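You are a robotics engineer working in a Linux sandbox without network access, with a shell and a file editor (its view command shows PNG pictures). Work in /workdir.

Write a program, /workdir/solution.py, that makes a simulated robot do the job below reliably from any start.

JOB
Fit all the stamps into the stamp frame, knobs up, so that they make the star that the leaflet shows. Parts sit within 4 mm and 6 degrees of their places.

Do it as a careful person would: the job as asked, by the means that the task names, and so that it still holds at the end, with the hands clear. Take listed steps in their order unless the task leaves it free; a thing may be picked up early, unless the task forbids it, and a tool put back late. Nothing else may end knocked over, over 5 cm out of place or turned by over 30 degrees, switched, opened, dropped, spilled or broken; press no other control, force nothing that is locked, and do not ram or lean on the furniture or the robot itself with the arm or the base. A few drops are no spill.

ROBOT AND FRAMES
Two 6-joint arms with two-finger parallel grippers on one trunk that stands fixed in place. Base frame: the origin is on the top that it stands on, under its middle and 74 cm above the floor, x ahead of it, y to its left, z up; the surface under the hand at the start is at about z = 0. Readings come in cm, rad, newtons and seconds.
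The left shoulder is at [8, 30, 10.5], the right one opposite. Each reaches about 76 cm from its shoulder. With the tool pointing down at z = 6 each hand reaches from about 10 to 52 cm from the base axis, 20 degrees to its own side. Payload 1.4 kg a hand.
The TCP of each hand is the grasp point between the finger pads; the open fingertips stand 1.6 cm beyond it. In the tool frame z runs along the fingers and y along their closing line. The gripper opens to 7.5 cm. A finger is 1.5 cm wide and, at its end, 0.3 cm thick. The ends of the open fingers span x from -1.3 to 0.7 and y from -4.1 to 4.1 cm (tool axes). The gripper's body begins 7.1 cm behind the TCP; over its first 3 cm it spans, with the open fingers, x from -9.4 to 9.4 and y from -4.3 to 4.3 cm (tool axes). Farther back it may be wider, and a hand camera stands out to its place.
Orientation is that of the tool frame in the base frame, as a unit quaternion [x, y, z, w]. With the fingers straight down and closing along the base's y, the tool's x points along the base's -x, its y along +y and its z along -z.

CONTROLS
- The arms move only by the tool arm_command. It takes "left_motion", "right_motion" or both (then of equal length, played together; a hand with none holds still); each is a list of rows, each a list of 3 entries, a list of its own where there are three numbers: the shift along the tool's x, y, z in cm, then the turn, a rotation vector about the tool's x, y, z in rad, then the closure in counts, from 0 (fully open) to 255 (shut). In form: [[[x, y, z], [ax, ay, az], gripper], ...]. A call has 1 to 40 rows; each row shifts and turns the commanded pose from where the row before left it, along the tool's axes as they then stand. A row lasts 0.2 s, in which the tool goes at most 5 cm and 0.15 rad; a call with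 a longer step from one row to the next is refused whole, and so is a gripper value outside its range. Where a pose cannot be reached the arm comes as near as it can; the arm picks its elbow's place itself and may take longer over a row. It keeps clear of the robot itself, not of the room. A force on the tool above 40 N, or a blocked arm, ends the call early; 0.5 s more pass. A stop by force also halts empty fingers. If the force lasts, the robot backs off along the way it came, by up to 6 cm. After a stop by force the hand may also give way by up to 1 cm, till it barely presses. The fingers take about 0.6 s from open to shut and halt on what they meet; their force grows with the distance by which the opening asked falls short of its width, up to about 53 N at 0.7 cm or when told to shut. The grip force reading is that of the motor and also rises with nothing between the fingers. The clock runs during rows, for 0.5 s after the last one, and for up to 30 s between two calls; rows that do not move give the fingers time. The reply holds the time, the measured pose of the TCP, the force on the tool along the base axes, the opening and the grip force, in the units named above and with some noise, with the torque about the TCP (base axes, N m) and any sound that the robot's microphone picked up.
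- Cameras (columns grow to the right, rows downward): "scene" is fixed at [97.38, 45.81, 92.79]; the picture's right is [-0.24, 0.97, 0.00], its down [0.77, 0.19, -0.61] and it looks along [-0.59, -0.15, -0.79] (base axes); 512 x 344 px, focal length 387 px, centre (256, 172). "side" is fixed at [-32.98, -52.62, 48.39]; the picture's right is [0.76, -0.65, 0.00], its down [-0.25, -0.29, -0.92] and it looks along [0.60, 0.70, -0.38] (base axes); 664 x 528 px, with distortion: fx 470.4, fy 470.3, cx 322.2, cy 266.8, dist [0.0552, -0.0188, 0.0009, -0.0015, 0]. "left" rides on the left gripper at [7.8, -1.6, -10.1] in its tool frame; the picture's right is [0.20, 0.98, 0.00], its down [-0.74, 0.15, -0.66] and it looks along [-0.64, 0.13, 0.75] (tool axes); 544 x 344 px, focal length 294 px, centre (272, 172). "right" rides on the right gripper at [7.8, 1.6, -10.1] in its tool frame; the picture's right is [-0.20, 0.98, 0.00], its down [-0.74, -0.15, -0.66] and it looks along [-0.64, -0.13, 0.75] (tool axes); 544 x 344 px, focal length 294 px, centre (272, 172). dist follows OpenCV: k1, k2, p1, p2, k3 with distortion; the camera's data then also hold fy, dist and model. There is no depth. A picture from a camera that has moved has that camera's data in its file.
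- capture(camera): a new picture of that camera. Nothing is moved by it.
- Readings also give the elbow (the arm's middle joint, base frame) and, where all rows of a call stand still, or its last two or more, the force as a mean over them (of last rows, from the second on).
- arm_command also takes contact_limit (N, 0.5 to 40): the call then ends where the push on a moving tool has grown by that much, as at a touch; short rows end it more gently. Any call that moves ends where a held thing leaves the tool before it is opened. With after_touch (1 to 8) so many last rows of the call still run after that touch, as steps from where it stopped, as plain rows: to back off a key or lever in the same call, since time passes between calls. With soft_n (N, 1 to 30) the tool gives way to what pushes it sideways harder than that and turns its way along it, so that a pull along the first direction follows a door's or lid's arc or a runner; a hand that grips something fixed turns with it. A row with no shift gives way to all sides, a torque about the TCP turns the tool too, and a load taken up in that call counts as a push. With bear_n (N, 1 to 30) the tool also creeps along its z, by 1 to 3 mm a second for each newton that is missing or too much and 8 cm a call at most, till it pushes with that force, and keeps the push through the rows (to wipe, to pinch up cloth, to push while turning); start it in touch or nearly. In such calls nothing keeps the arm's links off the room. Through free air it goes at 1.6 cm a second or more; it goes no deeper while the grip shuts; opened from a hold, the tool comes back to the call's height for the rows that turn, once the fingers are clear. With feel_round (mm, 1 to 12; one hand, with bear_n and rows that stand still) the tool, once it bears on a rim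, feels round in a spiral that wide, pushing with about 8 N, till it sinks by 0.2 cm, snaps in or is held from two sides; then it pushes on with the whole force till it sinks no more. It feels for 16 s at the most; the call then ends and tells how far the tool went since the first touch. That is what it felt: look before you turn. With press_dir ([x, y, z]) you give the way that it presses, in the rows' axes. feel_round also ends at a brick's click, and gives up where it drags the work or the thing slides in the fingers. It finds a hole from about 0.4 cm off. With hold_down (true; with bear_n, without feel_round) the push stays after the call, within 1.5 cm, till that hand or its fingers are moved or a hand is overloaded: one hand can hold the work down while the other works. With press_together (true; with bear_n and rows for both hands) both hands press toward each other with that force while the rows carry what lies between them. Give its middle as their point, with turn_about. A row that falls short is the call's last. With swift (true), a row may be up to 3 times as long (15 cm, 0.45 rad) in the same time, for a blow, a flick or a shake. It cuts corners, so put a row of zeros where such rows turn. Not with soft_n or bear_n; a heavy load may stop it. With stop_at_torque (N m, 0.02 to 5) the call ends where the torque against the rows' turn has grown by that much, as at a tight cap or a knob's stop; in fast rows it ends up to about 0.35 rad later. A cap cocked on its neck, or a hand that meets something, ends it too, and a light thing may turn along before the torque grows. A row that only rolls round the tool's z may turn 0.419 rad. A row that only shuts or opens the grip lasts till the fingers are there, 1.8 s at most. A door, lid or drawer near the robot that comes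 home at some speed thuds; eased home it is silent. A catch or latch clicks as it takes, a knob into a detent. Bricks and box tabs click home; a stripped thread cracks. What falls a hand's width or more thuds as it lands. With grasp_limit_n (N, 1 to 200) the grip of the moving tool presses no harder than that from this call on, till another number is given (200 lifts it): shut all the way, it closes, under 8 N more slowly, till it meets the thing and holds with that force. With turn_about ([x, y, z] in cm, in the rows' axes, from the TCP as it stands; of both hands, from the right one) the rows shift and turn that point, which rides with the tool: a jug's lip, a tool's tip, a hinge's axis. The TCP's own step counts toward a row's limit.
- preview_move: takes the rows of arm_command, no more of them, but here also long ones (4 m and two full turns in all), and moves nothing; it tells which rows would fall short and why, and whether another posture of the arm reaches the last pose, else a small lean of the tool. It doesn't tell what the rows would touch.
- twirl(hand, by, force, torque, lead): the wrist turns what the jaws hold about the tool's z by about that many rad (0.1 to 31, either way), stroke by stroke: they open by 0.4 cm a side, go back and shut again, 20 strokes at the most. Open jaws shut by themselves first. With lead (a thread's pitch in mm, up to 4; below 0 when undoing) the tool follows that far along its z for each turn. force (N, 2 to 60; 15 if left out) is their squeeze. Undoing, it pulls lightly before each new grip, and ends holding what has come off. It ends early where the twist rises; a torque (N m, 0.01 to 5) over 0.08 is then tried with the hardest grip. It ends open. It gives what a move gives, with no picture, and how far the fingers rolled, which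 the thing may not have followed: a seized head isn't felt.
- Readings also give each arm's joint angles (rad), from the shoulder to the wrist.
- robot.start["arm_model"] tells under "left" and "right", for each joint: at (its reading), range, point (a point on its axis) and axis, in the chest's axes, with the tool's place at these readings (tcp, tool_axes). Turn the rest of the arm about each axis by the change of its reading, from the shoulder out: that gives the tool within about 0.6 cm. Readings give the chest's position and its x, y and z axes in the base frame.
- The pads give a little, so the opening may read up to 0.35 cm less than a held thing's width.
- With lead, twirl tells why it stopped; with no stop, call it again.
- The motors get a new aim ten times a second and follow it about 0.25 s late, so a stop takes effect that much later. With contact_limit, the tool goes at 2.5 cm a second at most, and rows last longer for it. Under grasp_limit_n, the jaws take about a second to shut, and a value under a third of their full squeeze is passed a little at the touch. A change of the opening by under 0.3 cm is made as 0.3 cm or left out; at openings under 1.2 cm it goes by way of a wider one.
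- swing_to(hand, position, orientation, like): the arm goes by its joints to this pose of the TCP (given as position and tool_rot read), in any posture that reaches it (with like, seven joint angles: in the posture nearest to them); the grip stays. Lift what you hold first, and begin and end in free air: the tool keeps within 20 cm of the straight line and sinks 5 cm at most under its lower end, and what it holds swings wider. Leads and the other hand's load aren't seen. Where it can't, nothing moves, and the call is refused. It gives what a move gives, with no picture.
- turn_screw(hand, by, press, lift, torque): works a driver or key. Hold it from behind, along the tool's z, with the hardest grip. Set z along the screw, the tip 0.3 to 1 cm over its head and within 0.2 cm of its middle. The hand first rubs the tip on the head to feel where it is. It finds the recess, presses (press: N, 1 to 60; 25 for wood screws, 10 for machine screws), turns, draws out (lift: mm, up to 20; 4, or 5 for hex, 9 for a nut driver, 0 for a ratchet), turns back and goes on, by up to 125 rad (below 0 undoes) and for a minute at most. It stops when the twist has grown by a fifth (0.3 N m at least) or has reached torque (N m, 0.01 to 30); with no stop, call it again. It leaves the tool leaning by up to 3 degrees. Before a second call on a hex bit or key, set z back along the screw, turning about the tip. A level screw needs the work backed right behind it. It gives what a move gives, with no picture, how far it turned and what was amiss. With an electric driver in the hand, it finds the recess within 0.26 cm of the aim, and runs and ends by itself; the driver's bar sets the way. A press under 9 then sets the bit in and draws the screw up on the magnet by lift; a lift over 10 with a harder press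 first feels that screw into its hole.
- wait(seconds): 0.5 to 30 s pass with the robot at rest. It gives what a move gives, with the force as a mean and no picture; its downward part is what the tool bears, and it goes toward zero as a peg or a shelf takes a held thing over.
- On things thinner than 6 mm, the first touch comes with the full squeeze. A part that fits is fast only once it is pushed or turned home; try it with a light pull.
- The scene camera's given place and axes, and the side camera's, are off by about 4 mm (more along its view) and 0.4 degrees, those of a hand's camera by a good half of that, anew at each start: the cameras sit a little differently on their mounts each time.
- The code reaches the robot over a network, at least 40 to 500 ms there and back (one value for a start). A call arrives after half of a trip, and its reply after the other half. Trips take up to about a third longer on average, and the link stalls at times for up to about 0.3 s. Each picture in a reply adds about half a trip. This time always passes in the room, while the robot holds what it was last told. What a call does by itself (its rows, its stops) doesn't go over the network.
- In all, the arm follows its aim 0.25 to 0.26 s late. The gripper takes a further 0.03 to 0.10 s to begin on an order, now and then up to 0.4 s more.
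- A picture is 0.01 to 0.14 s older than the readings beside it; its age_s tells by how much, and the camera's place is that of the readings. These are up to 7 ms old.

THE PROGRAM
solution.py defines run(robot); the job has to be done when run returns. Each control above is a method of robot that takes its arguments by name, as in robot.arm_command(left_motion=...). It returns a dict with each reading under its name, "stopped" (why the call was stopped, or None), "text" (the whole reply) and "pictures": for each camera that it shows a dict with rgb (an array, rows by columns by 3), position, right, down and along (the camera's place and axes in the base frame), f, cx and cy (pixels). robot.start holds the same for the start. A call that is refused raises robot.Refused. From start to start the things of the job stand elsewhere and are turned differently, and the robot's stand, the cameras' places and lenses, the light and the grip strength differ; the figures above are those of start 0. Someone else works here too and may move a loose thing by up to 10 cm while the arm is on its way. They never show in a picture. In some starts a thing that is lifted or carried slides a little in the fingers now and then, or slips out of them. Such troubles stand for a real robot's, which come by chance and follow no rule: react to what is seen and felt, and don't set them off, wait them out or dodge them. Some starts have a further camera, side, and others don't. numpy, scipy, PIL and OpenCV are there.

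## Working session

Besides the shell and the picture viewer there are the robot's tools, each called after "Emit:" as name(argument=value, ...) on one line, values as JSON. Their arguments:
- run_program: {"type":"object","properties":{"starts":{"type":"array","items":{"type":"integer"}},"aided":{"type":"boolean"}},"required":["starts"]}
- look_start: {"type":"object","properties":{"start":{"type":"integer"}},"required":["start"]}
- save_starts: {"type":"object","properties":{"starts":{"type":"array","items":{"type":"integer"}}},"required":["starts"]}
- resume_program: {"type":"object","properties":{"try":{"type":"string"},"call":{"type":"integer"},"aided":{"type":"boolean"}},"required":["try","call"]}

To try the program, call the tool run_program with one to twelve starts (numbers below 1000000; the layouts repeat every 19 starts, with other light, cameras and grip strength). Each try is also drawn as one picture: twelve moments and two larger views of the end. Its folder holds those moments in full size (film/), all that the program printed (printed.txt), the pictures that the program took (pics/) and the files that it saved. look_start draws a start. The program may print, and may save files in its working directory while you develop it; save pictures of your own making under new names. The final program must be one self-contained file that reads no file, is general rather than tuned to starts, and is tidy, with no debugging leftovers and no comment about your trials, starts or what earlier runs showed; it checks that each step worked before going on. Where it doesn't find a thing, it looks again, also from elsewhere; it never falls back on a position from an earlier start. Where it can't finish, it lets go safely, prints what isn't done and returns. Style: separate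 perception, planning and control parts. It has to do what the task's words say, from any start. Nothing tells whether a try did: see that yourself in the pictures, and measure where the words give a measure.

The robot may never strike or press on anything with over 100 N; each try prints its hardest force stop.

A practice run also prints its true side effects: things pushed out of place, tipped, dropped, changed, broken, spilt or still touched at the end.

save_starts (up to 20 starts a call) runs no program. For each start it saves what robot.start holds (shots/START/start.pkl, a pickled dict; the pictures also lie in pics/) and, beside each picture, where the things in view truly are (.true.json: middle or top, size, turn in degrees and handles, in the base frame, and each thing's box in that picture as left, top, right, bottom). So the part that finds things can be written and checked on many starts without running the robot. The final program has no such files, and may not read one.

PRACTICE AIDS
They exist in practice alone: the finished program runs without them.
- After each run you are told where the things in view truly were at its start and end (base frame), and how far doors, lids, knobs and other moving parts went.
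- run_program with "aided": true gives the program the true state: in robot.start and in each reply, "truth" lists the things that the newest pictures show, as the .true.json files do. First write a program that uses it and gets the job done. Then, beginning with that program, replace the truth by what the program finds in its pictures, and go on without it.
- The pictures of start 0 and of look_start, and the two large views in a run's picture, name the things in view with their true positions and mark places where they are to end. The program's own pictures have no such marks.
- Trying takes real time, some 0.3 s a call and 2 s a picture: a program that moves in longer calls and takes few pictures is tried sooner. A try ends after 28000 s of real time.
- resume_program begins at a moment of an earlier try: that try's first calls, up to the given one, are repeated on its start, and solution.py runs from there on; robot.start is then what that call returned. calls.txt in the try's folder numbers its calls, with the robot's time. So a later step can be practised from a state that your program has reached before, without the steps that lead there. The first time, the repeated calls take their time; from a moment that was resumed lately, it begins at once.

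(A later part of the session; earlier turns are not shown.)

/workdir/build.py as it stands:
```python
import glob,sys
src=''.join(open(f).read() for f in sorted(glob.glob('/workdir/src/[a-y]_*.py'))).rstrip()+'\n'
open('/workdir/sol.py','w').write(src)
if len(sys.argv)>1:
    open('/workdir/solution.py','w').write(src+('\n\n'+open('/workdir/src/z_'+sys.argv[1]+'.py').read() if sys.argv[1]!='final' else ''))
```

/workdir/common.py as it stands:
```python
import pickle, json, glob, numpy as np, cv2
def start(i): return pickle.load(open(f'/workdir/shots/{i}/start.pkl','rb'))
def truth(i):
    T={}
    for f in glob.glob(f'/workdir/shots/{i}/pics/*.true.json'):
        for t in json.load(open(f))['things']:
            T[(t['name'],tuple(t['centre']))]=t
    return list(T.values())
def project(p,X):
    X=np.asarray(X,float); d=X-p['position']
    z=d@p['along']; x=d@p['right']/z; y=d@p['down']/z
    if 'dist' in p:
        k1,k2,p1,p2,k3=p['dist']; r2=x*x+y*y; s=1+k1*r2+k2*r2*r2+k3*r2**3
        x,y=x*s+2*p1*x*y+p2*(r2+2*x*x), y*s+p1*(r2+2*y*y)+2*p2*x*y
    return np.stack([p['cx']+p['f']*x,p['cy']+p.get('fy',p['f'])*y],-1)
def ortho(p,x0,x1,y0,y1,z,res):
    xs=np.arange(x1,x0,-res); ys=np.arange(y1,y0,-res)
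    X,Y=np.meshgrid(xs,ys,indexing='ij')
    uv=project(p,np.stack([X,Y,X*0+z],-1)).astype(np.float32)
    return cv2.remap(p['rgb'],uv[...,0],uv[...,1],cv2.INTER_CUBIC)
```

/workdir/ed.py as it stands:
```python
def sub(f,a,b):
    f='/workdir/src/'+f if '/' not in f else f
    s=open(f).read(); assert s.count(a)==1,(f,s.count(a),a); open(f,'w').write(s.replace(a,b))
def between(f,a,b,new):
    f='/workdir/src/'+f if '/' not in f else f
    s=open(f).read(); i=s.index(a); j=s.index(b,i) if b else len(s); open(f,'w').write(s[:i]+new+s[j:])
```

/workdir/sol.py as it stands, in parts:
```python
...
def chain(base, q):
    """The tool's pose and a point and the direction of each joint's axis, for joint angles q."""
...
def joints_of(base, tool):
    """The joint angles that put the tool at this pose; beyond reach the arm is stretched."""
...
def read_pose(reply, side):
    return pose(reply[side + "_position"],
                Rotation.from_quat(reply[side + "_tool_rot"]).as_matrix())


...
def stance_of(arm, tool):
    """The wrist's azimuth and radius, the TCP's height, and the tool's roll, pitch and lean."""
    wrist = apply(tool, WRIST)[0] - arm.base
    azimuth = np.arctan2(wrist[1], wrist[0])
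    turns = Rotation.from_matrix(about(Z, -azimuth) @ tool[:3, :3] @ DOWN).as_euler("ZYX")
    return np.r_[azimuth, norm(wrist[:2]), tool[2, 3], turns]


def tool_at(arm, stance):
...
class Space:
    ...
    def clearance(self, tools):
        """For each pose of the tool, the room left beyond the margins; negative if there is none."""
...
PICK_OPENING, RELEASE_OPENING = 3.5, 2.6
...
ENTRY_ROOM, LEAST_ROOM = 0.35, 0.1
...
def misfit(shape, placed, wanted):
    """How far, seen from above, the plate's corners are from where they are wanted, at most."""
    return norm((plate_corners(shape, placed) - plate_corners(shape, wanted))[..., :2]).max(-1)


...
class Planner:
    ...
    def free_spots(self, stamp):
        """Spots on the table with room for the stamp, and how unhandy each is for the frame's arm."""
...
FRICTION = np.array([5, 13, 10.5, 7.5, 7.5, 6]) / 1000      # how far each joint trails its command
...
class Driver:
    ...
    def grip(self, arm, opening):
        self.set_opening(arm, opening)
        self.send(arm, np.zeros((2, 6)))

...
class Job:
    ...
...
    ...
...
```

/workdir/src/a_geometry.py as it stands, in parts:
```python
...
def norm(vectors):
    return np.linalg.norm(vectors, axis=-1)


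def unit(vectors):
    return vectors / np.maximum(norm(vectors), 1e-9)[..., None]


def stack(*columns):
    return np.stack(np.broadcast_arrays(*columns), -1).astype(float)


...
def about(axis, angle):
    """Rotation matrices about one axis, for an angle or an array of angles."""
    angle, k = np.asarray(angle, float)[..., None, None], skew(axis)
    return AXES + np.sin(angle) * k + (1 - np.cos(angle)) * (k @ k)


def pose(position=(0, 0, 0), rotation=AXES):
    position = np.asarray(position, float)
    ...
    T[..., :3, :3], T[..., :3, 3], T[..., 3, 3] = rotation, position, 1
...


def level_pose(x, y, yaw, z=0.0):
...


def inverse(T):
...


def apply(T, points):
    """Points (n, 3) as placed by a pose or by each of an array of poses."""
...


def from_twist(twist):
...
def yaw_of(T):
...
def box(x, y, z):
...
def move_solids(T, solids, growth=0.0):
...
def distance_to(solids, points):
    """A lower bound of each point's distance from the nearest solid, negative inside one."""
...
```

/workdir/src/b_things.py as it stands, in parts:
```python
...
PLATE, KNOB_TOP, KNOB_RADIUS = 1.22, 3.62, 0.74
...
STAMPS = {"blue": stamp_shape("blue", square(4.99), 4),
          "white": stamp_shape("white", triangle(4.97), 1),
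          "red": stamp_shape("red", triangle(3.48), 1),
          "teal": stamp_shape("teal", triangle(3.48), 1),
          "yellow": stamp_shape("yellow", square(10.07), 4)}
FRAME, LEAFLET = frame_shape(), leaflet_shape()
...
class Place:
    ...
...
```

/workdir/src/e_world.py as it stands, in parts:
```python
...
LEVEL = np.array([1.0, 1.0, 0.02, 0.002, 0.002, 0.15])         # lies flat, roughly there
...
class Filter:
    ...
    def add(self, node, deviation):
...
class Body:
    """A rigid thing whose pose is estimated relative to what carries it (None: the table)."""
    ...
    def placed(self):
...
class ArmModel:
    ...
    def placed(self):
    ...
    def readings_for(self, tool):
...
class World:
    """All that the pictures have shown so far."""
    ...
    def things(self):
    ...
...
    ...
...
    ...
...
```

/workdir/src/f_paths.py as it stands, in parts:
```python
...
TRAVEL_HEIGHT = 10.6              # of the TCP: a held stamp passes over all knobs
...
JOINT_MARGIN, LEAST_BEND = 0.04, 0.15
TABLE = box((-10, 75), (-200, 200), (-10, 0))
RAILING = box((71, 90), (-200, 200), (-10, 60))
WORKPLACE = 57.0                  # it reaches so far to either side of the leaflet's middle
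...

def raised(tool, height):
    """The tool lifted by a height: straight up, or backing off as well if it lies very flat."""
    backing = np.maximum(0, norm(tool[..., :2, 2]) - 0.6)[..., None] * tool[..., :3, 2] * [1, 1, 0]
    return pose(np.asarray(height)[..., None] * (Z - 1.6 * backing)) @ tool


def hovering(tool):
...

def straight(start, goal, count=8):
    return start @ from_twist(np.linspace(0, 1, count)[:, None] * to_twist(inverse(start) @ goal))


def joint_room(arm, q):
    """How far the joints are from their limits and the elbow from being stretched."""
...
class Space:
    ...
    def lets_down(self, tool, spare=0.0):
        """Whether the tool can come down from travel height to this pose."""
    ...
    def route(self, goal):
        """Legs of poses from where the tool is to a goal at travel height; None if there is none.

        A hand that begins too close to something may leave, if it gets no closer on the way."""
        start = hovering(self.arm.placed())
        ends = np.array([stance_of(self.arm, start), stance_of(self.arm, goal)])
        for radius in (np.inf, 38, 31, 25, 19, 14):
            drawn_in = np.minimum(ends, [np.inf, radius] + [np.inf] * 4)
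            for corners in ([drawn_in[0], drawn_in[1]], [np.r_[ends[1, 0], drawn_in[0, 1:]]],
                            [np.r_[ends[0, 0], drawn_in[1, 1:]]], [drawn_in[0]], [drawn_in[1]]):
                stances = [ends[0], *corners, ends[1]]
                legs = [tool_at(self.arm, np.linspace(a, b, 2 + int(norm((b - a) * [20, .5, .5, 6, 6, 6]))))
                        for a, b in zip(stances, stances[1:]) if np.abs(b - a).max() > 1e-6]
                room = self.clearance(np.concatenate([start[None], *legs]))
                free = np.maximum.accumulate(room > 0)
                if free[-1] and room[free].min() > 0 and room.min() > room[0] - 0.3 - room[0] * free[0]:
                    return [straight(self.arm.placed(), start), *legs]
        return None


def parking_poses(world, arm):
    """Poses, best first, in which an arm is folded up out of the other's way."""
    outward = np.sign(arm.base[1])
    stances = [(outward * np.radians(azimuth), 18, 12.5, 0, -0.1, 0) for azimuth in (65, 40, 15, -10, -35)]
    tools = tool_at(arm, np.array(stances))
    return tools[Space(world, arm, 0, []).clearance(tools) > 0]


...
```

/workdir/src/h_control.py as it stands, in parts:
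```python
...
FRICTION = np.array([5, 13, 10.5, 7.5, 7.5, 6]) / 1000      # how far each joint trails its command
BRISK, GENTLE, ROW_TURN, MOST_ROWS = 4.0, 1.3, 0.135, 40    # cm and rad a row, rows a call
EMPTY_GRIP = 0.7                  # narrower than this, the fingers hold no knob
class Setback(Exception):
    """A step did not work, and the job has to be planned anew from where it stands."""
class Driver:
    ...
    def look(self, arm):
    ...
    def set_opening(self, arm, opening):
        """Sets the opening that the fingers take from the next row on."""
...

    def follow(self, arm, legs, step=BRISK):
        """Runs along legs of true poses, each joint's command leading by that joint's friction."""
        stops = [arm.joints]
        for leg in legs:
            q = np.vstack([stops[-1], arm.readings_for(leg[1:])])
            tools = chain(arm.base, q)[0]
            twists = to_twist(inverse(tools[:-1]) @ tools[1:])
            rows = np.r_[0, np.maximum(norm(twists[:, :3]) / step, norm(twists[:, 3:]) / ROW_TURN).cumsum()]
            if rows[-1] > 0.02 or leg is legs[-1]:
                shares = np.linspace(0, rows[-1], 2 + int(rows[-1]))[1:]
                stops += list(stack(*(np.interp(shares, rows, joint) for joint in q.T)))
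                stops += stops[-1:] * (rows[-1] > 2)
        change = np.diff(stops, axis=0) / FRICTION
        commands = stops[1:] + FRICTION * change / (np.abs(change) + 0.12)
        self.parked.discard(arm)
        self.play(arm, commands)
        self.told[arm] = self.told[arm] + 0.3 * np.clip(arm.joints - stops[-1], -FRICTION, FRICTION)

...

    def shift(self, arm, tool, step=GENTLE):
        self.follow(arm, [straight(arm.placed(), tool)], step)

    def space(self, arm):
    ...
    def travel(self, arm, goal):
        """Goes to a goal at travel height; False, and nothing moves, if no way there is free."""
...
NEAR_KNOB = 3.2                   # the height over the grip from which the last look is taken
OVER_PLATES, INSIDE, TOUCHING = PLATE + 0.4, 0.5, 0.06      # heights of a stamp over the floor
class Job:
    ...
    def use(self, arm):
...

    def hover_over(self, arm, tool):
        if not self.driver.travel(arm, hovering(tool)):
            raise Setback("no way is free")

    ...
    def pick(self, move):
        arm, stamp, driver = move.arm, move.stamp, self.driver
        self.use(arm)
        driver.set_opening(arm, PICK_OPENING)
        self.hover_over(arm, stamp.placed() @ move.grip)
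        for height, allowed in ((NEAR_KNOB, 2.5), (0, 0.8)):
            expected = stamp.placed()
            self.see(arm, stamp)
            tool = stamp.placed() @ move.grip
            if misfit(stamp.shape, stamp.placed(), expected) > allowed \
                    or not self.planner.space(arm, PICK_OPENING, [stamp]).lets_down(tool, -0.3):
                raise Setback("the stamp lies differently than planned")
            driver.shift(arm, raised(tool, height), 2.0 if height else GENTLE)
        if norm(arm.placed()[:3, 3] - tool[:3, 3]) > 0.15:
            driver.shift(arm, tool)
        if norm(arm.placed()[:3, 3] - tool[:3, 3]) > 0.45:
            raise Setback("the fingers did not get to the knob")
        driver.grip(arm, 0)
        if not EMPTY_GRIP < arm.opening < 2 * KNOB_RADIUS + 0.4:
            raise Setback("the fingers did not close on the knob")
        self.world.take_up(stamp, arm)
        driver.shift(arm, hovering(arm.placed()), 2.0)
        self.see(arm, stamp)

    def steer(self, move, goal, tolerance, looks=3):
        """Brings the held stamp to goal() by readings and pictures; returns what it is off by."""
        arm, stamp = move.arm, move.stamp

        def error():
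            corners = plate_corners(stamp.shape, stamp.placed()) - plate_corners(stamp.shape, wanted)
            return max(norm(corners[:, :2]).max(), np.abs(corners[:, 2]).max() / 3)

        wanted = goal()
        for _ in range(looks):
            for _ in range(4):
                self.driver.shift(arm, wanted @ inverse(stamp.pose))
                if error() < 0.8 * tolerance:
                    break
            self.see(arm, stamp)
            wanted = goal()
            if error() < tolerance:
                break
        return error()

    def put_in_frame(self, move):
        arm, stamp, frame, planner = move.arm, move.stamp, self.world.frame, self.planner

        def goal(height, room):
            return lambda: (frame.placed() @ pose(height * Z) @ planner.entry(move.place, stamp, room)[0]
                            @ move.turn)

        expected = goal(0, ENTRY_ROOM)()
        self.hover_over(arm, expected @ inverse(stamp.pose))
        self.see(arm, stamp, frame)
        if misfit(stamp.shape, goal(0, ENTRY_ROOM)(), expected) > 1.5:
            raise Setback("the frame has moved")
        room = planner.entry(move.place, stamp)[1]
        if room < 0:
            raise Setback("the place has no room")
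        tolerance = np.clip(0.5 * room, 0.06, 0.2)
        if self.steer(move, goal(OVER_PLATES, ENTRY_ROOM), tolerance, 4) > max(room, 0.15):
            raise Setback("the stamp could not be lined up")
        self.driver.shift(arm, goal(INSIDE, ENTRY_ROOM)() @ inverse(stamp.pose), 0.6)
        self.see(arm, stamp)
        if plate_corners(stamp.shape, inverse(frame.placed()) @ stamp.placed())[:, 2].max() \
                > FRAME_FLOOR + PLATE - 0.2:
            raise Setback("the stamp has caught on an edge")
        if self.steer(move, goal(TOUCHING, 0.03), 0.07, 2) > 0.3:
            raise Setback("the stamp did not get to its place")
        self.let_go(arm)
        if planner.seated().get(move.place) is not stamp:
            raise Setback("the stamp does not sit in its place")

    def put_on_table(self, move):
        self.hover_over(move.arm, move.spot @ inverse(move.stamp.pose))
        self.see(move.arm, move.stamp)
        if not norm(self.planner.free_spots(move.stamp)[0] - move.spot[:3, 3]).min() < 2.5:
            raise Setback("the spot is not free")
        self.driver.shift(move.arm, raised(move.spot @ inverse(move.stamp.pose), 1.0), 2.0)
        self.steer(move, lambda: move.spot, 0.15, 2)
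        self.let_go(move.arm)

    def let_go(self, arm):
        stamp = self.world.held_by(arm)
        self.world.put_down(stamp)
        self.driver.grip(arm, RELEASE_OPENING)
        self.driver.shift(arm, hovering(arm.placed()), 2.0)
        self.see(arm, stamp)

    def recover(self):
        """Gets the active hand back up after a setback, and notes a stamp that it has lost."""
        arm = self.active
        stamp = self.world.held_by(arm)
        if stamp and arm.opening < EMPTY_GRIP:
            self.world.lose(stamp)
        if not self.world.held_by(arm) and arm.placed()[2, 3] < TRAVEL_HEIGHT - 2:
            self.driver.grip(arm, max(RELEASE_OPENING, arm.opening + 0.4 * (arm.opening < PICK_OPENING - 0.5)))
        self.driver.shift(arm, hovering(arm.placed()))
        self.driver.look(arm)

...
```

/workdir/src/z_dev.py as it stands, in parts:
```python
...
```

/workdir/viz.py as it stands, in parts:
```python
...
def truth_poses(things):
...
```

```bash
        self.driver.set_opening(arm, 0)
        ahead = np.arctan2(*(middle - arm.base)[1::-1])
        for heading in ahead + np.array([0.7, -0.7, 0, 1.3, -1.3]):
            back = about(Z, heading) @ (-2 * X)
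            if self.driver.travel(arm, tool_pose(middle + back + 14 * Z, heading, 0.15)):
                self.driver.look(arm)
            if all(stamp.last_seen > since for stamp in self.planner.in_frame()):
                break
        return not self.planner.open_places()

    def step(self):
        """Does the next thing that the job needs; True once it is done."""
        world, planner = self.world, self.planner
        move = None
        if not world.held_by(self.active):
            if world.frame and not planner.open_places() and self.inspect():
                return True
            self.search(MOST_VIEWS)
            move = world.frame and world.leaflet and planner.open_places() and planner.next_move()
            if not move:
                raise Setback("no stamp can be fetched")
            try:
                self.pick(move)
            except Setback:
                planner.failures[move.stamp] += 1
                planner.shunned.append(move)
                raise
        stamp = world.held_by(self.active)
        move = (move and move.place and planner.to_frame(stamp, [move.place], PLACING_TILTS[-1])) \
            or planner.move_for(stamp)
        if not move:
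            raise Setback("the stamp can't be put anywhere")
        (self.put_in_frame if move.place else self.put_on_table)(move)
        return False

    def work(self):
        setbacks, recovered = 0, True
        for _ in range(MOST_STEPS):
            try:
                if not recovered:
                    self.recover()
                recovered = True
                if self.step():
                    return
            except Setback as setback:
                print("Setback:", setback)
                setbacks, recovered = setbacks + 1, False
                if setbacks > MOST_SETBACKS:
                    return

    def finish(self):
        """Lets go of what is held, takes the hands away and tells what is left undone."""
        for arm in self.world.arms.values():
            self.driver.park(arm)
        seats = self.planner.seated()
        undone = [place.colour for place in self.planner.places if place not in seats]
        print("Not in place: " + ", ".join(undone) if undone else "All stamps sit in their places.")


def run(robot):
    job = Job(robot)
    job.work()
    job.finish()
E
python - <<'E'
from ed import *
sub('a_geometry.py','import itertools\nfrom dataclasses import dataclass, field','import collections\nimport itertools\nfrom dataclasses import dataclass')
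sub('b_things.py','''    @property
    def is_stamp(self):''','''    @property
    def like_turns(self):
        return level_pose(0, 0, 2 * np.pi * np.arange(self.turns) / self.turns)

    @property
    def is_stamp(self):''')
between('b_things.py','''    entry: np.ndarray             # where''','''    return sorted(places''','''

def star_places(red_on_right=True):
    """The 17 places in the leaflet's order. Right is as seen from the middle toward a wall."""
    def place(colour, side, x, y, yaw, outward):
        return Place(colour, *(level_pose(0, 0, side * QUARTER) @
                               level_pose(x * PITCH + dx, y * PITCH + dy, yaw, FRAME_FLOOR)
                               for dx, dy in ((0, 0), outward)))

    places = [place("yellow", 0, 0, 0, 0, (0, 0))]
    for side in range(4):
        places.append(place("blue", side, 1.5, 1.5, 0, (0.08, 0.08)))
        places.append(place("white", side, 0, 5 / 3, np.pi, (0, 0.08)))
        for colour, s in (("red", 1), ("teal", -1)) if red_on_right else (("red", -1), ("teal", 1)):
            places.append(place(colour, side, s * 2 / 3, 4 / 3, np.pi + s * np.pi / 4, (s * 0.06, 0.15)))
''')
sub('e_world.py','''    def solids(self):
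        """Boxes around the arm's links and its hand."""
        tool, points, axes = self.links(self.joints)''','''    def solids(self, q=None):
        """Boxes around the arm's links and its hand, as it stands or at other readings."""
        tool, points, axes = self.links(self.joints if q is None else q)''')
sub('e_world.py','''GRIPPED = np.array([0.25, 0.25, 0.25, 0.06, 0.06, 0.06])
''','''GRIPPED = np.array([0.2, 0.2, 0.2, 0.05, 0.05, 0.05])
RELEASED = np.array([0.15, 0.15, 0.015, 0.002, 0.002, 0.03])
BRUSHED = np.array([0.03, 0.03, 0, 0, 0, 0.006])               # by a stamp that is put in beside it
SURE_VOTE = 2.0
''')
between('e_world.py','''    def lacking(self):''','''    def rehome(''','''    def held_by(self, arm):
        return next((stamp for stamp in self.stamps if stamp.parent is arm), None)

    def lacking(self):
        """The shapes of which not all are known to be somewhere."""
        found = [body.shape for body in self.things() if body.sightings > 1 and not body.missed]
        return [shape for shape in (LEAFLET, FRAME, *STAMPS.values())
                if found.count(shape) < (4 if shape.is_stamp and shape.name != "yellow" else 1)
                or shape is LEAFLET and abs(self.red_on_right) < SURE_VOTE]

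    def doubts(self):
        """Points near which another look is called for, each with how near."""
        lacking = self.lacking()
        doubts = [(body.placed()[:3, 3], 8 if body.missed else 4) for body in self.things()
                  if body.shape in lacking and (body.missed or body.sightings < 2)]
        if self.leaflet and LEAFLET in lacking:
            doubts.append((apply(self.leaflet.placed(), np.array([[-3, -PLAN_MIDDLE[0], 0]]))[0], 4))
        return doubts

    def support(self, point):
        """What a stamp at this point lies on (the frame, or None for the table), and how high."""
        if self.frame and np.abs(apply(inverse(self.frame.placed()), point[None])[0, :2]).max() \\
                < FRAME_OUTER / 2:
            return self.frame, FRAME_FLOOR
        return None, 0.0

    def take_up(self, stamp, arm):
        self.rehome(stamp, arm, GRIPPED)

    def put_down(self, stamp):
        """Lays a held stamp flat on what is under it."""
        parent, height = self.support(stamp.placed()[:3, 3])
        under = parent.placed() if parent else pose()
        placed = inverse(under) @ stamp.placed()
        self.rehome(stamp, parent, RELEASED, under @ level_pose(*placed[:2, 3], yaw_of(placed), height))

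    def lose(self, stamp):
        self.put_down(stamp)
        stamp.missed = True

''')
sub('e_world.py','''        look = Look(self, arm, Picture(shot))
''','''        if held := self.held_by(arm):
            self.filter.loosen(held, GRIPPED / 3)
            for body in (self.frame, *self.stamps):
                reach = held.shape.radius + body.shape.radius
                if body is not held and held.placed()[2, 3] < FRAME_FLOOR + PLATE \\
                        and norm(body.placed()[:3, 3] - held.placed()[:3, 3]) < reach:
                    self.filter.loosen(body, BRUSHED)
        look = Look(self, arm, Picture(shot))
''')
between('e_world.py','''        wider = self.fit(body, NUDGED)''','''        if self.distance(body) < 45''','''        for slack in (NUDGED, ASKEW) if body.shape.is_stamp else (NUDGED,):
            wider = self.fit(body, slack)
            if wider and wider.convincing and wider.matched > fit.matched + 0.2:
                self.filter.loosen(body, slack)
                self.accept(body, wider)
                return True
''')
sub('e_world.py','''            turns = [level_pose(0, 0, 2 * np.pi * k / body.shape.turns) for k in range(body.shape.turns)]
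            world.rehome(known, None, LEVEL, body.pose)
''','''            placed = min(body.pose @ body.shape.like_turns,
                         key=lambda T: abs(yaw_of(inverse(known.placed()) @ T)))
            world.rehome(known, None, LEVEL, placed)
''')
E
cat > src/z_dev.py <<'E'
import pickle, time, os, traceback
np.set_printoptions(precision=2,suppress=True,linewidth=200)
class Recorder:
    def __init__(self, robot):
        self._r = robot; self.start = robot.start; self.Refused = robot.Refused
        self.n = 0; self.f = open('log.pkl', 'wb'); self.t=0
        pickle.dump(('start', {}, dict(robot.start), 0, None), self.f)
    def __getattr__(self, name):
        fn = getattr(self._r, name)
        def call(**kw):
            t = time.time(); r = fn(**kw); self.n += 1; self.t=r.get('t',self.t)
            pickle.dump((name, kw, dict(r), time.time() - t, None), self.f); self.f.flush()
            return r
        return call
REC=None
def say(*a):
    with open('trace.txt','a') as f: print(f'[{REC.n} {REC.t:.0f}s {time.time()-REC.t0:.0f}]',*a,file=f)
def overlay(look,shot,sc=1.5):
    im=cv2.resize(shot['rgb'][...,::-1],None,fx=sc,fy=sc,interpolation=cv2.INTER_CUBIC); pic=look.picture
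    cam=inverse(look.arm.camera.placed()); txt=[]
    for b in look.world.things():
        P=cam@b.placed(); e=facing_edges(b.shape,inverse(P)[:3,3]); pts=apply(P,e[:,0]); ok=(pts[:,2]>2)&pic.shows(pts)
        if not ok.any(): continue
        ok&=in_sight(np.zeros(3),pts,np.vstack([look.blockers(b),move_solids(P,b.shape.solids,-.09)]))
        if not ok.any(): continue
        f=look.fits.get(b); col=(0,255,0) if f else (0,0,255) if b.missed else (0,200,255)
        uv=pic.pixels(pts[ok])
        for p in uv: cv2.circle(im,tuple(np.round(((p+.5)*sc-.5)*16).astype(int)),12,col,-1,cv2.LINE_AA,4)
        if f: txt.append((uv.mean(0)*sc,f'{b.shape.name[0]}{f.matched*100:.0f}/{f.colour*100:.0f}'))
    im=np.ascontiguousarray(im[::-1,::-1])
    for p,t in txt:
        o=(int(im.shape[1]-p[0]),int(im.shape[0]-p[1])); cv2.putText(im,t,o,0,.4,(0,0,0),3,cv2.LINE_AA); cv2.putText(im,t,o,0,.4,(255,255,255),1,cv2.LINE_AA)
    return im
def where(b):
    P=b.placed(); return f'{b.shape.name}#{b.block.start}({P[0,3]:.1f},{P[1,3]:.1f},{P[2,3]:.2f},{np.degrees(yaw_of(P)):.0f}/{np.degrees(slope_of(P)):.1f})'
def patch(cls,name,before=None,after=None):
    old=getattr(cls,name)
    def new(*a,**k):
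        if before: before(*a,**k)
        r=old(*a,**k)
        if after: after(r,*a,**k)
        return r
    setattr(cls,name,new)
def seen(look,w,arm,shot):
    os.makedirs('ov',exist_ok=True); cv2.imwrite(f'ov/{REC.n:04d}.jpg',overlay(look,shot))
    h=w.held_by(arm)
    say('  look',arm.side[0],arm.placed()[:3,3],' '.join(f'{k.shape.name[:2]}{"*" if k.sightings==1 else ""}{"H" if k is h else ""}{f.matched*100:.0f}' for k,f in look.fits.items()),'|',' '.join('MISSED '+where(k) for k in w.things() if k.missed),where(h) if h else '',np.round(to_twist(h.pose@about_)[:3],2) if h else '')
about_=pose(PINCH_HEIGHT*Z)
def tell(tag):
    def f(job,m): say(tag,m.arm.side,where(m.stamp),'tilt',round(np.degrees(np.arccos(-m.grip[2,2]))),'cost',round(m.cost,2),'->',m.place.nominal[:2,3] if m.place else m.spot[:2,3])
    return f
def placed_(r,job,m):
    o=inverse(m.place.target@m.turn)@m.stamp.pose; say('PLACED',m.place.colour,'off',m.stamp.pose[:2,3]-m.place.target[:2,3],round(np.degrees(yaw_of(o)),1),'of',len(job.planner.seated()))
def run(robot):
    global REC
    REC=robot=Recorder(robot); REC.t0=time.time()
    patch(World,'observe',after=seen); patch(Job,'pick',tell('PICK')); patch(Job,'put_in_frame',tell('PUT'),placed_); patch(Job,'put_on_table',tell('RELAY'))
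    patch(Job,'steer',after=lambda r,j,m,g,t,*a: say('  steer',round(r,3),'tol',round(t,3)))
    patch(Driver,'grip',after=lambda r,d,arm,o: say('  grip',o,arm.opening))
    patch(Setback,'__init__',lambda s,*a: say('SETBACK',*a))
    patch(Job,'search',after=lambda r,j,v: j.world.lacking() and say('LACKING',[s.name for s in j.world.lacking()]))
    job=Job(robot)
    if os.path.exists('/workdir/limit.txt'):
        global MOST_STEPS,MOST_SETBACKS
        MOST_STEPS,MOST_SETBACKS=map(int,open('/workdir/limit.txt').read().split())
    try:
        job.work(); job.finish()
    except Exception:
        say(traceback.format_exc()); print(traceback.format_exc())
    for b in job.world.things(): say(where(b))
E
python build.py dev && python -c "import sol"
```

```text
[(3.06, 0.0), (3.06, 0.0), (3.06, 0.0), (3.06, 0.2), (3.06, 0.1)]
t: 4.6
left_position: [31.93, 30.04, 8.72]
left_tool_rot: [-0.198, 0.98, -0.004, -0.006]
left_wrist_force: [4.1, 1.1, -0.1]
left_mean force: [3.75, 0.92, 0.88]
left_torque: [-0.02, 0.01, -0.04]
left_grip_width: 3.06
left_grip_force: 0.0
left_joint angles: [-0.063, 0.129, 0.0, 1.841, 1.183, 1.562, 0.337]
left_elbow: [11.39, 30.3, 36.71]
right_position: [39.74, -29.56, 12.4]
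right_tool_rot: [0.002, 1.0, 0.003, -0.008]
right_wrist_force: [0.4, -0.4, 1.1]
right_mean force: [-0.04, -0.02, 0.15]
right_torque: [0.01, 0.02, -0.01]
right_grip_width: 7.5
right_grip_force: 0.0
right_joint angles: [0.007, 0.445, 0.0, 1.285, 1.428, 1.564, 0.01]
right_elbow: [19.39, -29.9, 34.32]
left joints allow a turn about the tool's z of: [2.443, -1.745]
chest position: [-0.0, 0.01, 10.5]
chest axes: [[1.0, 0.0, 0.0], [0.0, 1.0, 0.0], [0.0, 0.0, 1.0]]
dict_keys(['stopped', 'text', 't', 'left_position', 'left_tool_rot', 'left_wrist_force', 'left_mean force', 'left_torque', 'left_grip_width', 'left_grip_force', 'left_joint angles', 'left_elbow', 'right_position', 'right_tool_rot', 'right_wrist_force', 'right_mean force', 'right_torque', 'right_grip_width', 'right_grip_force', 'right_joint angles', 'right_elbow', "left joints allow a turn about the tool's z of", 'chest position', 'chest axes', 'truth', 'pictures'])
```

```bash
cd /workdir && cat > mock.py <<'E'
import sys,time,traceback; import sol; from sol import *; from viz import truth_poses; from common import start,truth
np.set_printoptions(precision=1,suppress=True,linewidth=200)
class Fake:
    class Refused(Exception): pass
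    def __init__(s,i):
        s.start=start(i); s.cmd={k:read_pose(s.start,k) for k in ('left','right')}; s.base={k:np.r_[s.start['arm_model'][k]['point'][0][:2],0] for k in s.cmd}
        s.q={k:joints_of(s.base[k],s.cmd[k]) for k in s.cmd}; s.w={k:7.5 for k in s.cmd}; s.t=0; s.pics=0; s.calls=0
    def capture(s,camera): s.pics+=1; return {'pictures':{camera:None}}
    def arm_command(s,**kw):
        s.calls+=1
        for k,rows in kw.items():
            k=k.split('_')[0]; assert 1<=len(rows)<=40
            for p,r,g in rows:
                assert norm(np.array(p))<=5 and norm(np.array(r))<=.15,(p,r)
                s.cmd[k]=s.cmd[k]@from_twist(np.r_[p,r]); x=joints_of(s.base[k],s.cmd[k])-s.q[k]; s.q[k]=s.q[k]+x-FRICTION*np.tanh(x/FRICTION); s.t+=.2
            s.w[k]=7.5*(1-g/255); T=chain(s.base[k],s.q[k])[0]
            if s.w[k]<1.4 and any(norm(apply(b.placed(),np.array([2.7*Z]))[0]-T[:3,3])<1.5 for b in s.world.stamps): s.w[k]=1.4
        s.t+=.7; out={'stopped':None,'text':''}
        for k in s.cmd:
            T=chain(s.base[k],s.q[k])[0]; out[k+'_position']=T[:3,3]; out[k+'_tool_rot']=Rotation.from_matrix(T[:3,:3]).as_quat(); out[k+'_grip_width']=s.w[k]
        return out
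def layout(i,rng):
    out=[];n=0
    for k,T in truth_poses(truth(i)):
        T=level_pose(*T[:2,3],yaw_of(T))
        if k=='frame': out.append((FRAME,T)); y0=round(T[1,3]/10)*10; out.append((LEAFLET,level_pose(51,y0+1,0)))
        else:
            c={'sq':'blue','lt':'white','ysq':'yellow'}.get(k) or ('red','teal')[(n:=n+1)%2]; out.append((STAMPS[c],T))
    for c,shape in STAMPS.items():
        while sum(s is shape for s,_ in out)<(1 if c=='yellow' else 4):
            p=np.array([rng.uniform(12,45),y0+rng.uniform(-45,45),0])
            if distance_to(np.vstack([move_solids(T,s.solids) for s,T in out]),p+.5*Z)>shape.radius+2 and min(norm(p-[6,30,0]),norm(p-[6,-30,0]),norm(p))>12+shape.radius: out.append((shape,level_pose(*p[:2],rng.uniform(0,6.3))))
    return out
def main(i,verbose):
    rob=Fake(i); todo=layout(i,np.random.default_rng(i)); log=[]
    def observe(w,arm,shot):
        rob.world=w; w.pictures+=1; cam=arm.camera.placed()
        def vis(shape,T):
            x,y,z=apply(inverse(cam)@T,shape.edges[:,0]).T; ok=(z>3)&(abs(x)<.9*z)&(abs(y)<.57*z)&(norm(stack(x,y,z))<50)
            if arm.opening<1: ok&=(abs(x)>.25*z)|(y<.05*z)
            return ok.mean()>(.6 if shape.is_stamp else .2)
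        for k,(shape,T) in list(enumerate(todo))[::-1]:
            if vis(shape,T):
                b=Body(shape,None,T); w.filter.add(b,LEVEL); todo.pop(k); w.stamps.append(b) if shape.is_stamp else setattr(w,shape.name,b)
        class L: fits={}
        for b in w.things():
            if vis(b.shape,b.placed()):
                b.sightings+=1; b.last_seen=w.pictures; L.fits[b]=1
                if b.shape is LEAFLET: w.red_on_right+=1
        return L
    World.observe=observe; job=Job(rob)
    for name in ('pick','put_in_frame','put_on_table','search'):
        def wrap(name,old):
            def f(m):
                if name=='search':
                    p=rob.pics; old(m)
                    if rob.pics>p: log.append(f'search{rob.pics-p}')
                    return
                if verbose: print(name,m.arm.side,m.stamp.shape.name,m.stamp.placed()[:3,3],round(np.degrees(np.arccos(-m.grip[2,2]))),round(m.cost,1),m.place.nominal[:2,3] if m.place else m.spot[:2,3],round(rob.t),round(time.process_time()-t0,1))
                if name=='put_on_table': log.append(f'{m.arm.side[0]}{np.degrees(np.arccos(-m.grip[2,2])):.0f}')
                return old(m)
            return f
        setattr(job,name,wrap(name,getattr(job,name)))
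    t0=time.process_time(); sol.MOST_SETBACKS=3
    job.work(); job.finish(); print(i,'t',round(rob.t),'calls',rob.calls,'pics',rob.pics,'cpu',round(time.process_time()-t0),*log,flush=True)
if __name__=='__main__':
    for i in sys.argv[1:]: main(int(i),len(sys.argv)==2)
E
export OMP_NUM_THREADS=1; python mock.py 3
```

```text
Traceback (most recent call last):
  File "/workdir/mock.py", line 67, in <module>
    for i in sys.argv[1:]: main(int(i),len(sys.argv)==2)
                           ~~~~^^^^^^^^^^^^^^^^^^^^^^^^^
  File "/workdir/mock.py", line 65, in main
    job.work(); job.finish(); print(i,'t',round(rob.t),'calls',rob.calls,'pics',rob.pics,'cpu',round(time.process_time()-t0),*log,flush=True)
    ~~~~~~~~^^
  File "/workdir/sol.py", line 1756, in work
    if self.step():
       ~~~~~~~~~^^
  File "/workdir/sol.py", line 1731, in step
    self.search(MOST_VIEWS)
    ~~~~~~~~~~~^^^^^^^^^^^^
  File "/workdir/mock.py", line 56, in f
    p=rob.pics; old(m)
                ~~~^^^
  File "/workdir/sol.py", line 1588, in search
    if self.driver.travel(arm, tool):
       ~~~~~~~~~~~~~~~~~~^^^^^^^^^^^
  File "/workdir/sol.py", line 1542, in travel
    self.follow(arm, legs)
    ~~~~~~~~~~~^^^^^^^^^^^
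  File "/workdir/sol.py", line 1510, in follow
    stops += stops[-1:] * (rows[-1] > 2)
             ~~~~~~~~~~~^~~~~~~~~~~~~~~~
TypeError: can't multiply sequence by non-int of type 'numpy.bool'
```

```bash
cd /workdir && python - <<'E'
from ed import *
sub('h_control.py',"                stops += stops[-1:] * (rows[-1] > 2)\n","            if rows[-1] > 2:\n                stops.append(stops[-1])\n")
E
python build.py dev; export OMP_NUM_THREADS=1; python mock.py 3
```

```text
pick left blue [40.6 52.2  0. ] 10 0.3 [ 7.6 -7.6] 27 0.5
Setback: the stamp has slipped out
pick right blue [ 27.9 -11.2   0. ] 20 0.5 [ 7.6 -7.6] 156 2.9
Setback: the stamp has slipped out
pick left blue [50.2 61.8  0. ] 28 2.1 [28. 55.] 291 5.4
Setback: the blue one isn't where it was expected
pick right blue [ 57. -10.   0.] 28 2.3 [22.  1.] 416 7.7
Setback: the blue one isn't where it was expected
Not in place: blue, blue, blue, blue, white, white, white, white, red, red, red, red, teal, teal, teal, teal, yellow
3 t 426 calls 181 pics 158 cpu 8 search10 search45 search45 search45
```

```bash
cd /workdir && python - <<'E'
from ed import *
sub('f_paths.py','''def straight(start''','''def viewing(tool, farther=0.0):
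    """A hovering pose, more upright and drawn back, that shows the spot where the tool would be."""
    out = tool[:3, 2] * [1, 1, 0]
    if out @ tool[:3, 0] > 0:
        return hovering(tool)
    upright = about(unit(np.cross(Z, out)), 0.4 * np.arcsin(min(1, norm(out))))
    position = tool[:3, 3] - 15 * out + farther * unit(tool[:3, 0] * [1, 1, 0])
    return pose(np.r_[position[:2], TRAVEL_HEIGHT], upright @ tool[:3, :3])


def straight(start''')
sub('h_control.py','''    def follow(self, arm, legs, step=BRISK):''','''    def follow(self, arm, legs, pace=1.0):''')
sub('h_control.py','''            rows = np.r_[0,''','''            step = pace * np.where(leg[1:, 2, 3] < TRAVEL_HEIGHT - 2.5, GENTLE, BRISK)
            rows = np.r_[0,''')
sub('h_control.py','''    def shift(self, arm, tool, step=GENTLE):
        self.follow(arm, [straight(arm.placed(), tool)], step)''','''    def shift(self, arm, tool, pace=1.0):
        self.follow(arm, [straight(arm.placed(), tool)], pace)

    def come_down(self, arm, tool):
        """Goes from a viewing pose to above the tool's pose, and down to it."""
        self.follow(arm, [straight(arm.placed(), hovering(tool)), straight(hovering(tool), tool)])''')
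sub('h_control.py','4.0, 1.3, 0.135','4.0, 1.5, 0.135')
between('h_control.py','    def hover_over(','    def steer(','''    def go_to_view(self, arm, tool):
        """Travels to where the camera shows the spot at which the tool is to work."""
        views = [viewing(tool, farther) for farther in (0, 3, 6)] + [hovering(tool)]
        if not any(self.driver.travel(arm, view) for view in views):
            raise Setback("no way is free")

    def see(self, arm, *bodies):
        """Takes a picture in which these bodies have to show, from a little aside at need."""
        for aside in (0, 1, -2):
            if aside:
                self.driver.shift(arm, pose(0.4 * Z) @ arm.placed() @ level_pose(0, 0, 0.03 * aside))
            fits = self.driver.look(arm).fits
            unseen = [body for body in bodies if not any(body in (b, b.parent) for b in fits)]
            if not unseen:
                return
            if any(body.missed for body in unseen):
                break
        raise Setback(f"the {unseen[0].shape.name} one isn't where it was expected")

    def pick(self, move):
        arm, stamp, driver = move.arm, move.stamp, self.driver

        def aim(since, allowed):
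            tool = stamp.placed() @ move.grip
            if stamp.missed or misfit(stamp.shape, stamp.placed(), since) > allowed \\
                    or not self.planner.space(arm, PICK_OPENING, [stamp]).lets_down(tool, -0.3):
                raise Setback("the stamp lies differently than planned")
            return tool

        self.use(arm)
        driver.set_opening(arm, PICK_OPENING)
        self.go_to_view(arm, stamp.placed() @ move.grip)
        before = stamp.placed()
        self.see(arm, stamp)
        driver.come_down(arm, raised(aim(before, 2.5), NEAR_KNOB))
        before = stamp.placed()
        driver.look(arm)
        tool = aim(before, 1.0)
        for _ in range(3):
            driver.shift(arm, tool)
            if norm(arm.placed()[:3, 3] - tool[:3, 3]) < 0.2:
                break
        if norm(arm.placed()[:3, 3] - tool[:3, 3]) > 0.45:
            raise Setback("the fingers did not get to the knob")
        driver.grip(arm, 0)
        if not EMPTY_GRIP < arm.opening < 2 * KNOB_RADIUS + 0.4:
            raise Setback("the fingers did not close on the knob")
        self.world.take_up(stamp, arm)
        driver.shift(arm, hovering(arm.placed()))
        self.see(arm, stamp)

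''')
between('h_control.py','        expected = goal(0, ENTRY_ROOM)()','        if misfit(','''        expected = goal(0, ENTRY_ROOM)()
        self.go_to_view(arm, expected @ inverse(stamp.pose))
        self.see(arm, stamp, frame)
''')
sub('h_control.py','''        tolerance = np.clip(0.5''','''        self.driver.come_down(arm, goal(OVER_PLATES + 0.5, ENTRY_ROOM)() @ inverse(stamp.pose))
        tolerance = np.clip(0.5''')
sub('h_control.py','@ inverse(stamp.pose), 0.6)','@ inverse(stamp.pose), 0.4)')
between('h_control.py','    def put_on_table(','    def recover(','''    def put_on_table(self, move):
        arm, stamp = move.arm, move.stamp
        self.go_to_view(arm, move.spot @ inverse(stamp.pose))
        self.see(arm, stamp)
        if not (norm(self.planner.free_spots(stamp)[0] - move.spot[:3, 3]) < 2.5).any():
            raise Setback("the spot is not free")
        self.driver.come_down(arm, raised(move.spot @ inverse(stamp.pose), 1.0))
        self.steer(move, lambda: move.spot, 0.15, 2)
        self.let_go(arm)

    def let_go(self, arm):
        stamp = self.world.held_by(arm)
        self.world.put_down(stamp)
        self.driver.grip(arm, RELEASE_OPENING)
        self.go_to_view(arm, arm.placed())
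        self.see(arm, stamp)

''')
sub('h_control.py','''            self.see(arm, stamp)
            wanted = goal()''','''            self.see(arm, stamp, *[self.world.frame] * bool(move.place))
            wanted = goal()''')
sub('f_paths.py','''        start = hovering(self.arm.placed())
''','''        start = hovering(self.arm.placed())
        if joint_room(self.arm, self.arm.readings_for(start)) < 0:
            start = hovering(pose(-2 * unit(start[:3, 3] * [1, 1, 0] - self.arm.base)) @ start)
''') if 0 else None
sub('../mock.py' if 0 else '/workdir/mock.py',"any(norm(apply(b.placed(),np.array([2.7*Z]))[0]-T[:3,3])<1.5 for b in s.world.stamps)","any(b.parent is s.world.arms[k] or norm(apply(b.placed(),np.array([2.7*Z]))[0]-T[:3,3])<1.5 for b in s.world.stamps)")
sub('/workdir/mock.py',"if arm.opening<1:","if arm.opening<1 and not w.held_by(arm):")
E
python build.py dev; export OMP_NUM_THREADS=1; python mock.py 3
```

```text
pick left blue [40.6 52.2  0. ] 10 0.3 [ 7.6 -7.6] 27 0.5
put_in_frame left blue [40.6 52.2  7.3] 10 0.1 [ 7.6 -7.6] 35 0.6
pick left blue [ 27.9 -11.2   0. ] 20 0.6 [7.6 7.6] 46 0.7
put_in_frame left blue [ 27.9 -11.2   7.3] 20 0.1 [7.6 7.6] 53 0.7
pick left blue [50.2 61.8  0. ] 28 2.1 [28. 55.] 63 0.9
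put_in_frame left blue [50.2 61.8  7.3] 28 0.1 [-7.6  7.6] 72 0.9
pick right blue [ 57. -10.   0.] 28 2.3 [22.  1.] 83 1.1
put_on_table right blue [ 57.  -10.    7.4] 28 1.2 [22.  1.] 95 1.2
pick left blue [22.  1.  0.] 10 0.3 [-7.6 -7.6] 104 1.3
put_in_frame left blue [22.   1.   7.3] 10 0.2 [-7.6 -7.6] 117 1.5
pick left white [11.8 50.7  0. ] 10 0.3 [ 8.5 -0. ] 128 2.0
put_in_frame left white [11.8 50.7  7.3] 10 0.1 [ 8.5 -0. ] 136 2.0
pick left white [37.7 40.6  0. ] 10 0.3 [-8.5  0. ] 146 2.5
put_in_frame left white [37.7 40.6  7.3] 10 0.2 [-8.5  0. ] 154 2.6
pick left white [44.8 -0.6  0. ] 20 0.6 [0.  8.5] 165 3.0
put_in_frame left white [44.8 -0.6  7.3] 20 0.1 [0.  8.5] 173 3.1
pick right white [11.2  4.6  0. ] 0 1.5 [18. -1.] 183 3.8
put_on_table right white [11.2  4.6  7.3] 0 0.9 [18. -1.] 194 3.9
Setback: no way is free
put_on_table right white [11.2  4.6  7.4] 0 0.9 [18. -1.] 195 4.3
Setback: no way is free
put_on_table right white [11.2  4.6  7.4] 0 0.9 [18. -1.] 196 4.8
Setback: no way is free
put_on_table right white [11.2  4.6  7.4] 0 0.9 [18. -1.] 197 5.3
Setback: no way is free
Not in place: white, red, red, red, red, teal, teal, teal, teal, yellow
3 t 200 calls 117 pics 78 cpu 6 search10 r28 r0 r0 r0 r0
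```

```bash
cd /workdir && cat > t20.py <<'E'
import mock,sys; from mock import *
old=Job.go_to_view
def g(s,arm,tool):
    try: old(s,arm,tool)
    except Setback:
        sp=s.driver.space(arm); print('start',sp.clearance(arm.placed()[None]),stance_of(arm,arm.placed()),arm.joints)
        for v in [viewing(tool,f) for f in (0,3,6)]+[hovering(tool)]: print(sp.clearance(v[None]),stance_of(arm,v),arm.readings_for(v))
        print(sp.clearance(tool_at(arm,np.linspace(stance_of(arm,arm.placed()),stance_of(arm,v),15))))
        sys.exit()
Job.go_to_view=g
np.set_printoptions(precision=2)
main(int(sys.argv[1]),False)
E
python t20.py 3
```

```text
start [0.94] [ 1.3  34.1  10.54 -1.72 -0.   -0.  ] [-1.3   0.27  1.6   1.28  1.57 -1.72]
[4.53] [ 1.17 35.67 10.6  -0.04 -0.    0.  ] [-1.17  0.33  1.52  1.29  1.57 -0.04]
[3.95] [ 1.18 32.67 10.6  -0.04 -0.    0.  ] [-1.18  0.21  1.67  1.26  1.57 -0.04]
[3.59] [ 1.18 29.67 10.6  -0.05 -0.    0.  ] [-1.18  0.1   1.8   1.24  1.57 -0.05]
[4.52] [ 1.17 35.67 10.6  -0.04 -0.    0.  ] [-1.17  0.33  1.52  1.29  1.57 -0.04]
[ 0.94  0.99  0.79 -0.29 -1.31 -2.12 -2.15 -2.03 -1.08  0.13  1.46  2.76  3.01  3.31  4.52]
```

```bash
cd /workdir && python - <<'E'
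from ed import *
between('f_paths.py','''        start = hovering(self.arm.placed())''','''def parking_poses''','''        start = hovering(self.arm.placed())
        for stances in detours(stance_of(self.arm, start), stance_of(self.arm, goal)):
            legs = [tool_at(self.arm, np.linspace(a, b, 2 + int(norm((b - a) * STANCE_SCALE) / 1.5)))
                    for a, b in zip(stances, stances[1:])]
            room = self.clearance(np.concatenate([start[None], *legs]))
            free = np.maximum.accumulate(room > 0)
            if free[-1] and room[free].min() > 0 and room.min() > min(room[0], 0) - 0.3:
                return [straight(self.arm.placed(), start), *legs]
        return None


''')
sub('f_paths.py','''def raised(''','''def detours(start, goal, count=120):
    """Lists of stances from start to goal: the direct one, then ever longer ones with two corners."""
    random = np.random.default_rng(0)
    shares = np.sort(random.choice([0, 0.5, 1], (count, 2, 3)), 1)[..., [0, 1, 1, 2, 2, 2]]
    corners = start + shares * (goal - start)
    corners[..., 0] += random.choice([0, 0, 0, -0.4, 0.4], (count, 1))
    corners[..., 1] = np.minimum(corners[..., 1], random.uniform(15, 50, (count, 1)))
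    ways = [np.array([start, *pair, goal]) for pair in corners]
    return [[start, goal]] + sorted(ways, key=lambda way: norm(np.diff(way, axis=0) * STANCE_SCALE).sum())


def raised(''')
sub('f_paths.py','''TABLE = box((-10, 75), (-200, 200), (-10, 0))
''','''STANCE_SCALE = np.array([35, 1, 1, 12, 20, 20])      # cm of hand travel for each unit of a stance
''')
E
python build.py dev; export OMP_NUM_THREADS=1; (python mock.py 0 1 2 3 4 5 6 7 8 9 > /tmp/m1.txt 2>&1 &  python mock.py 10 11 12 13 14 15 16 17 18 > /tmp/m2.txt 2>&1; wait); cat /tmp/m1.txt /tmp/m2.txt
```

```text
Still running in the background as job /tmp/bash_jobs.1000/c5db125284c7 (pid 2436).
```

```bash
cat /tmp/m1.txt /tmp/m2.txt; which py-spy; kill -- -$(cat /tmp/bash_jobs.1000/c5db125284c7/pid)
```

```text
Setback: no stamp can be fetched
Setback: no stamp can be fetched
Setback: no stamp can be fetched
Setback: no stamp can be fetched
Not in place: red, teal, teal, teal, teal, yellow
0 t 281 calls 171 pics 115 cpu 6 search12 l42 r28
All stamps sit in their places.
1 t 455 calls 267 pics 179 cpu 12 search14 l48 r35 l52 l35
All stamps sit in their places.
2 t 518 calls 282 pics 181 cpu 16 search10 l10 l42 l10 l28 r42
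All stamps sit in their places.
3 t 494 calls 281 pics 181 cpu 16 search10 r28 r0 r10 r10 r10
Setback: the blue one isn't where it was expected
All stamps sit in their places.
4 t 452 calls 256 pics 170 cpu 8 search14 l35 r42
All stamps sit in their places.
5 t 524 calls 299 pics 193 cpu 16 search17 r0 r20 r10 l48 r20 r10
All stamps sit in their places.
6 t 535 calls 291 pics 189 cpu 12 search19 r10 l28 r20 r20 l10
All stamps sit in their places.
7 t 419 calls 244 pics 164 cpu 9 search11 r10 l52
All stamps sit in their places.
8 t 532 calls 289 pics 185 cpu 16 search14 l20 l0 l10 l42 l10
All stamps sit in their places.
9 t 495 calls 283 pics 185 cpu 17 search14 r35 r10 l35 l42 r42
All stamps sit in their places.
10 t 410 calls 238 pics 157 cpu 8 search10 l10
All stamps sit in their places.
11 t 527 calls 276 pics 179 cpu 10 search14 l20 l48 l10 l10
All stamps sit in their places.
12 t 527 calls 285 pics 186 cpu 10 search21 l35 r28 l10 r28
All stamps sit in their places.
13 t 530 calls 287 pics 185 cpu 11 search14 l48 r35 l10 l20 l0
All stamps sit in their places.
14 t 468 calls 271 pics 175 cpu 16 search11 r10 r10 r0 r10
All stamps sit in their places.
15 t 452 calls 252 pics 165 cpu 8 search12 r35 l10which: no py-spy in (/usr/local/sbin:/usr/local/bin:/usr/sbin:/usr/bin:/sbin:/bin)
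```

```bash
cd /workdir && export OMP_NUM_THREADS=1; timeout 40 python -X faulthandler -c "
import faulthandler; faulthandler.dump_traceback_later(30,exit=True)
import mock; mock.main(16,True)" 2>&1 | tail -22; timeout 60 python mock.py 0 | tail -8; python - <<'E'
from common import *
print([(t['name'][:7],np.round(t['centre'][:2]).astype(int).tolist()) for t in truth(0)])
E
```

```text
Timeout (0:00:30)!
Thread 0x00007f8a71331780 (most recent call first):
  File "/workdir/sol.py", line 121 in move_solids
  File "/workdir/mock.py", line 32 in layout
  File "/workdir/mock.py", line 35 in main
  File "<string>", line 3 in <module>
pick left red [38.8 67.1  0. ] 20 0.7 [-6.8  3.4] 257 3.8
put_in_frame left red [38.8 67.1  7.3] 20 0.1 [-6.8  3.4] 266 3.8
Setback: no stamp can be fetched
Setback: no stamp can be fetched
Setback: no stamp can be fetched
Setback: no stamp can be fetched
Not in place: red, teal, teal, teal, teal, yellow
0 t 281 calls 171 pics 115 cpu 5 search12 l42 r28
[('stamp f', [31, 30]), ('small s', [55, -8]), ('small s', [47, 76]), ('small s', [32, -14]), ('small s', [25, 75]), ('large t', [30, 2]), ('large t', [30, 57]), ('large t', [44, 5]), ('large t', [16, 65]), ('small t', [16, 9]), ('small t', [62, 57]), ('small t', [62, 2]), ('small t', [42, 62]), ('small t', [12, -12]), ('small t', [32, 12]), ('small t', [43, 53])]
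```

```bash
cd /workdir && export OMP_NUM_THREADS=1; python p1.py runs/004_start0 0 0 2>&1 | tail -24; python - <<'E'
from common import *
p=start(0)['pictures']['scene']; im=p['rgb'][...,::-1]
a=cv2.resize(im[40:240,200:480],None,fx=3,fy=3,interpolation=cv2.INTER_CUBIC)
cv2.imwrite('v/a.png',a)
E
```

```text
62 l 0.10s 17 fr90 te94 wh88 le76 | missed []
64 l 0.10s 17 fr85 ye98 wh83 le88 | missed []
frame 24 [37.14 28.35  0.01] -0.2 [ 5.84 -2.05] -0.2
leaflet 17 [53.55 30.22  0.  ] 1.0 [0. 0.] 0.0
blue 5 [55.33 -7.75  0.  ] 88.6 [ 0.13 -0.05] -0.4
white 10 [43.99  4.45  0.  ] -54.1 [ 0.26 -0.07] -0.1
teal 3 [ 52.13 -18.92  -0.  ] 118.4 [-10.24 -20.17] -85.6
white 9 [29.32  1.31  0.01] -31.8 [0.26 0.01] 0.2
red 3 [62.54  1.21 -0.  ] -156.3 [ 0.17 -0.03] -0.3
teal 11 [31.37 12.13 -0.01] 66.0 [0.23 0.06] -0.0
red 4 [15.68  7.48  0.  ] 177.7 [0.22 0.04] -0.3
blue 6 [ 32.09 -13.73  -0.01] 46.3 [ 0.19 -0.03] -0.7
teal 5 [ 12.9  -10.91   0.01] -17.5 [ 0.26 -0.02] -0.5
blue 3 [47.37 76.45 -0.  ] 82.9 [ 0.37 -0.05] -0.1
red 9 [42.94 60.89 -0.01] -156.0 [ 0.37 -0.05] 0.0
teal 10 [42.5  52.28 -0.  ] 109.6 [ 0.29 -0.02] -0.4
blue 5 [25.27 74.74 -0.  ] 39.2 [0.27 0.04] 0.2
white 9 [17.02 65.47  0.01] 94.5 [0.29 0.02] 0.5
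white 9 [29.27 57.49  0.01] -108.6 [0.35 0.02] 0.4
red 1 [63.09 57.62  0.  ] -27.2 [ 0.27 -0.01] -0.2
yellow 7 [12.67 50.66 -0.  ] 30.4 [0. 0.] 0.0
8.523397 ['red']
[-0.59  0.17 -0.01  2.64 -2.24 -2.34] [0.   0.11 0.36 0.37 0.04 0.  ] [ 1.63  0.11 -0.56] [ 0.24 -0.67  0.  ] [-0.05  0.12 -0.26 -0.   -0.   -0.  ] [0.01 0.   0.01]
[ 0.04 -0.12  0.02 -2.21  0.15 -0.41] [ 0.    0.29  0.05  0.02 -0.    0.  ] [-0.7  -0.05 -0.34] [-0.11 -0.51  0.  ] [ 0.22 -0.15 -0.16 -0.    0.   -0.  ] [-0.01  0.    0.  ]
```

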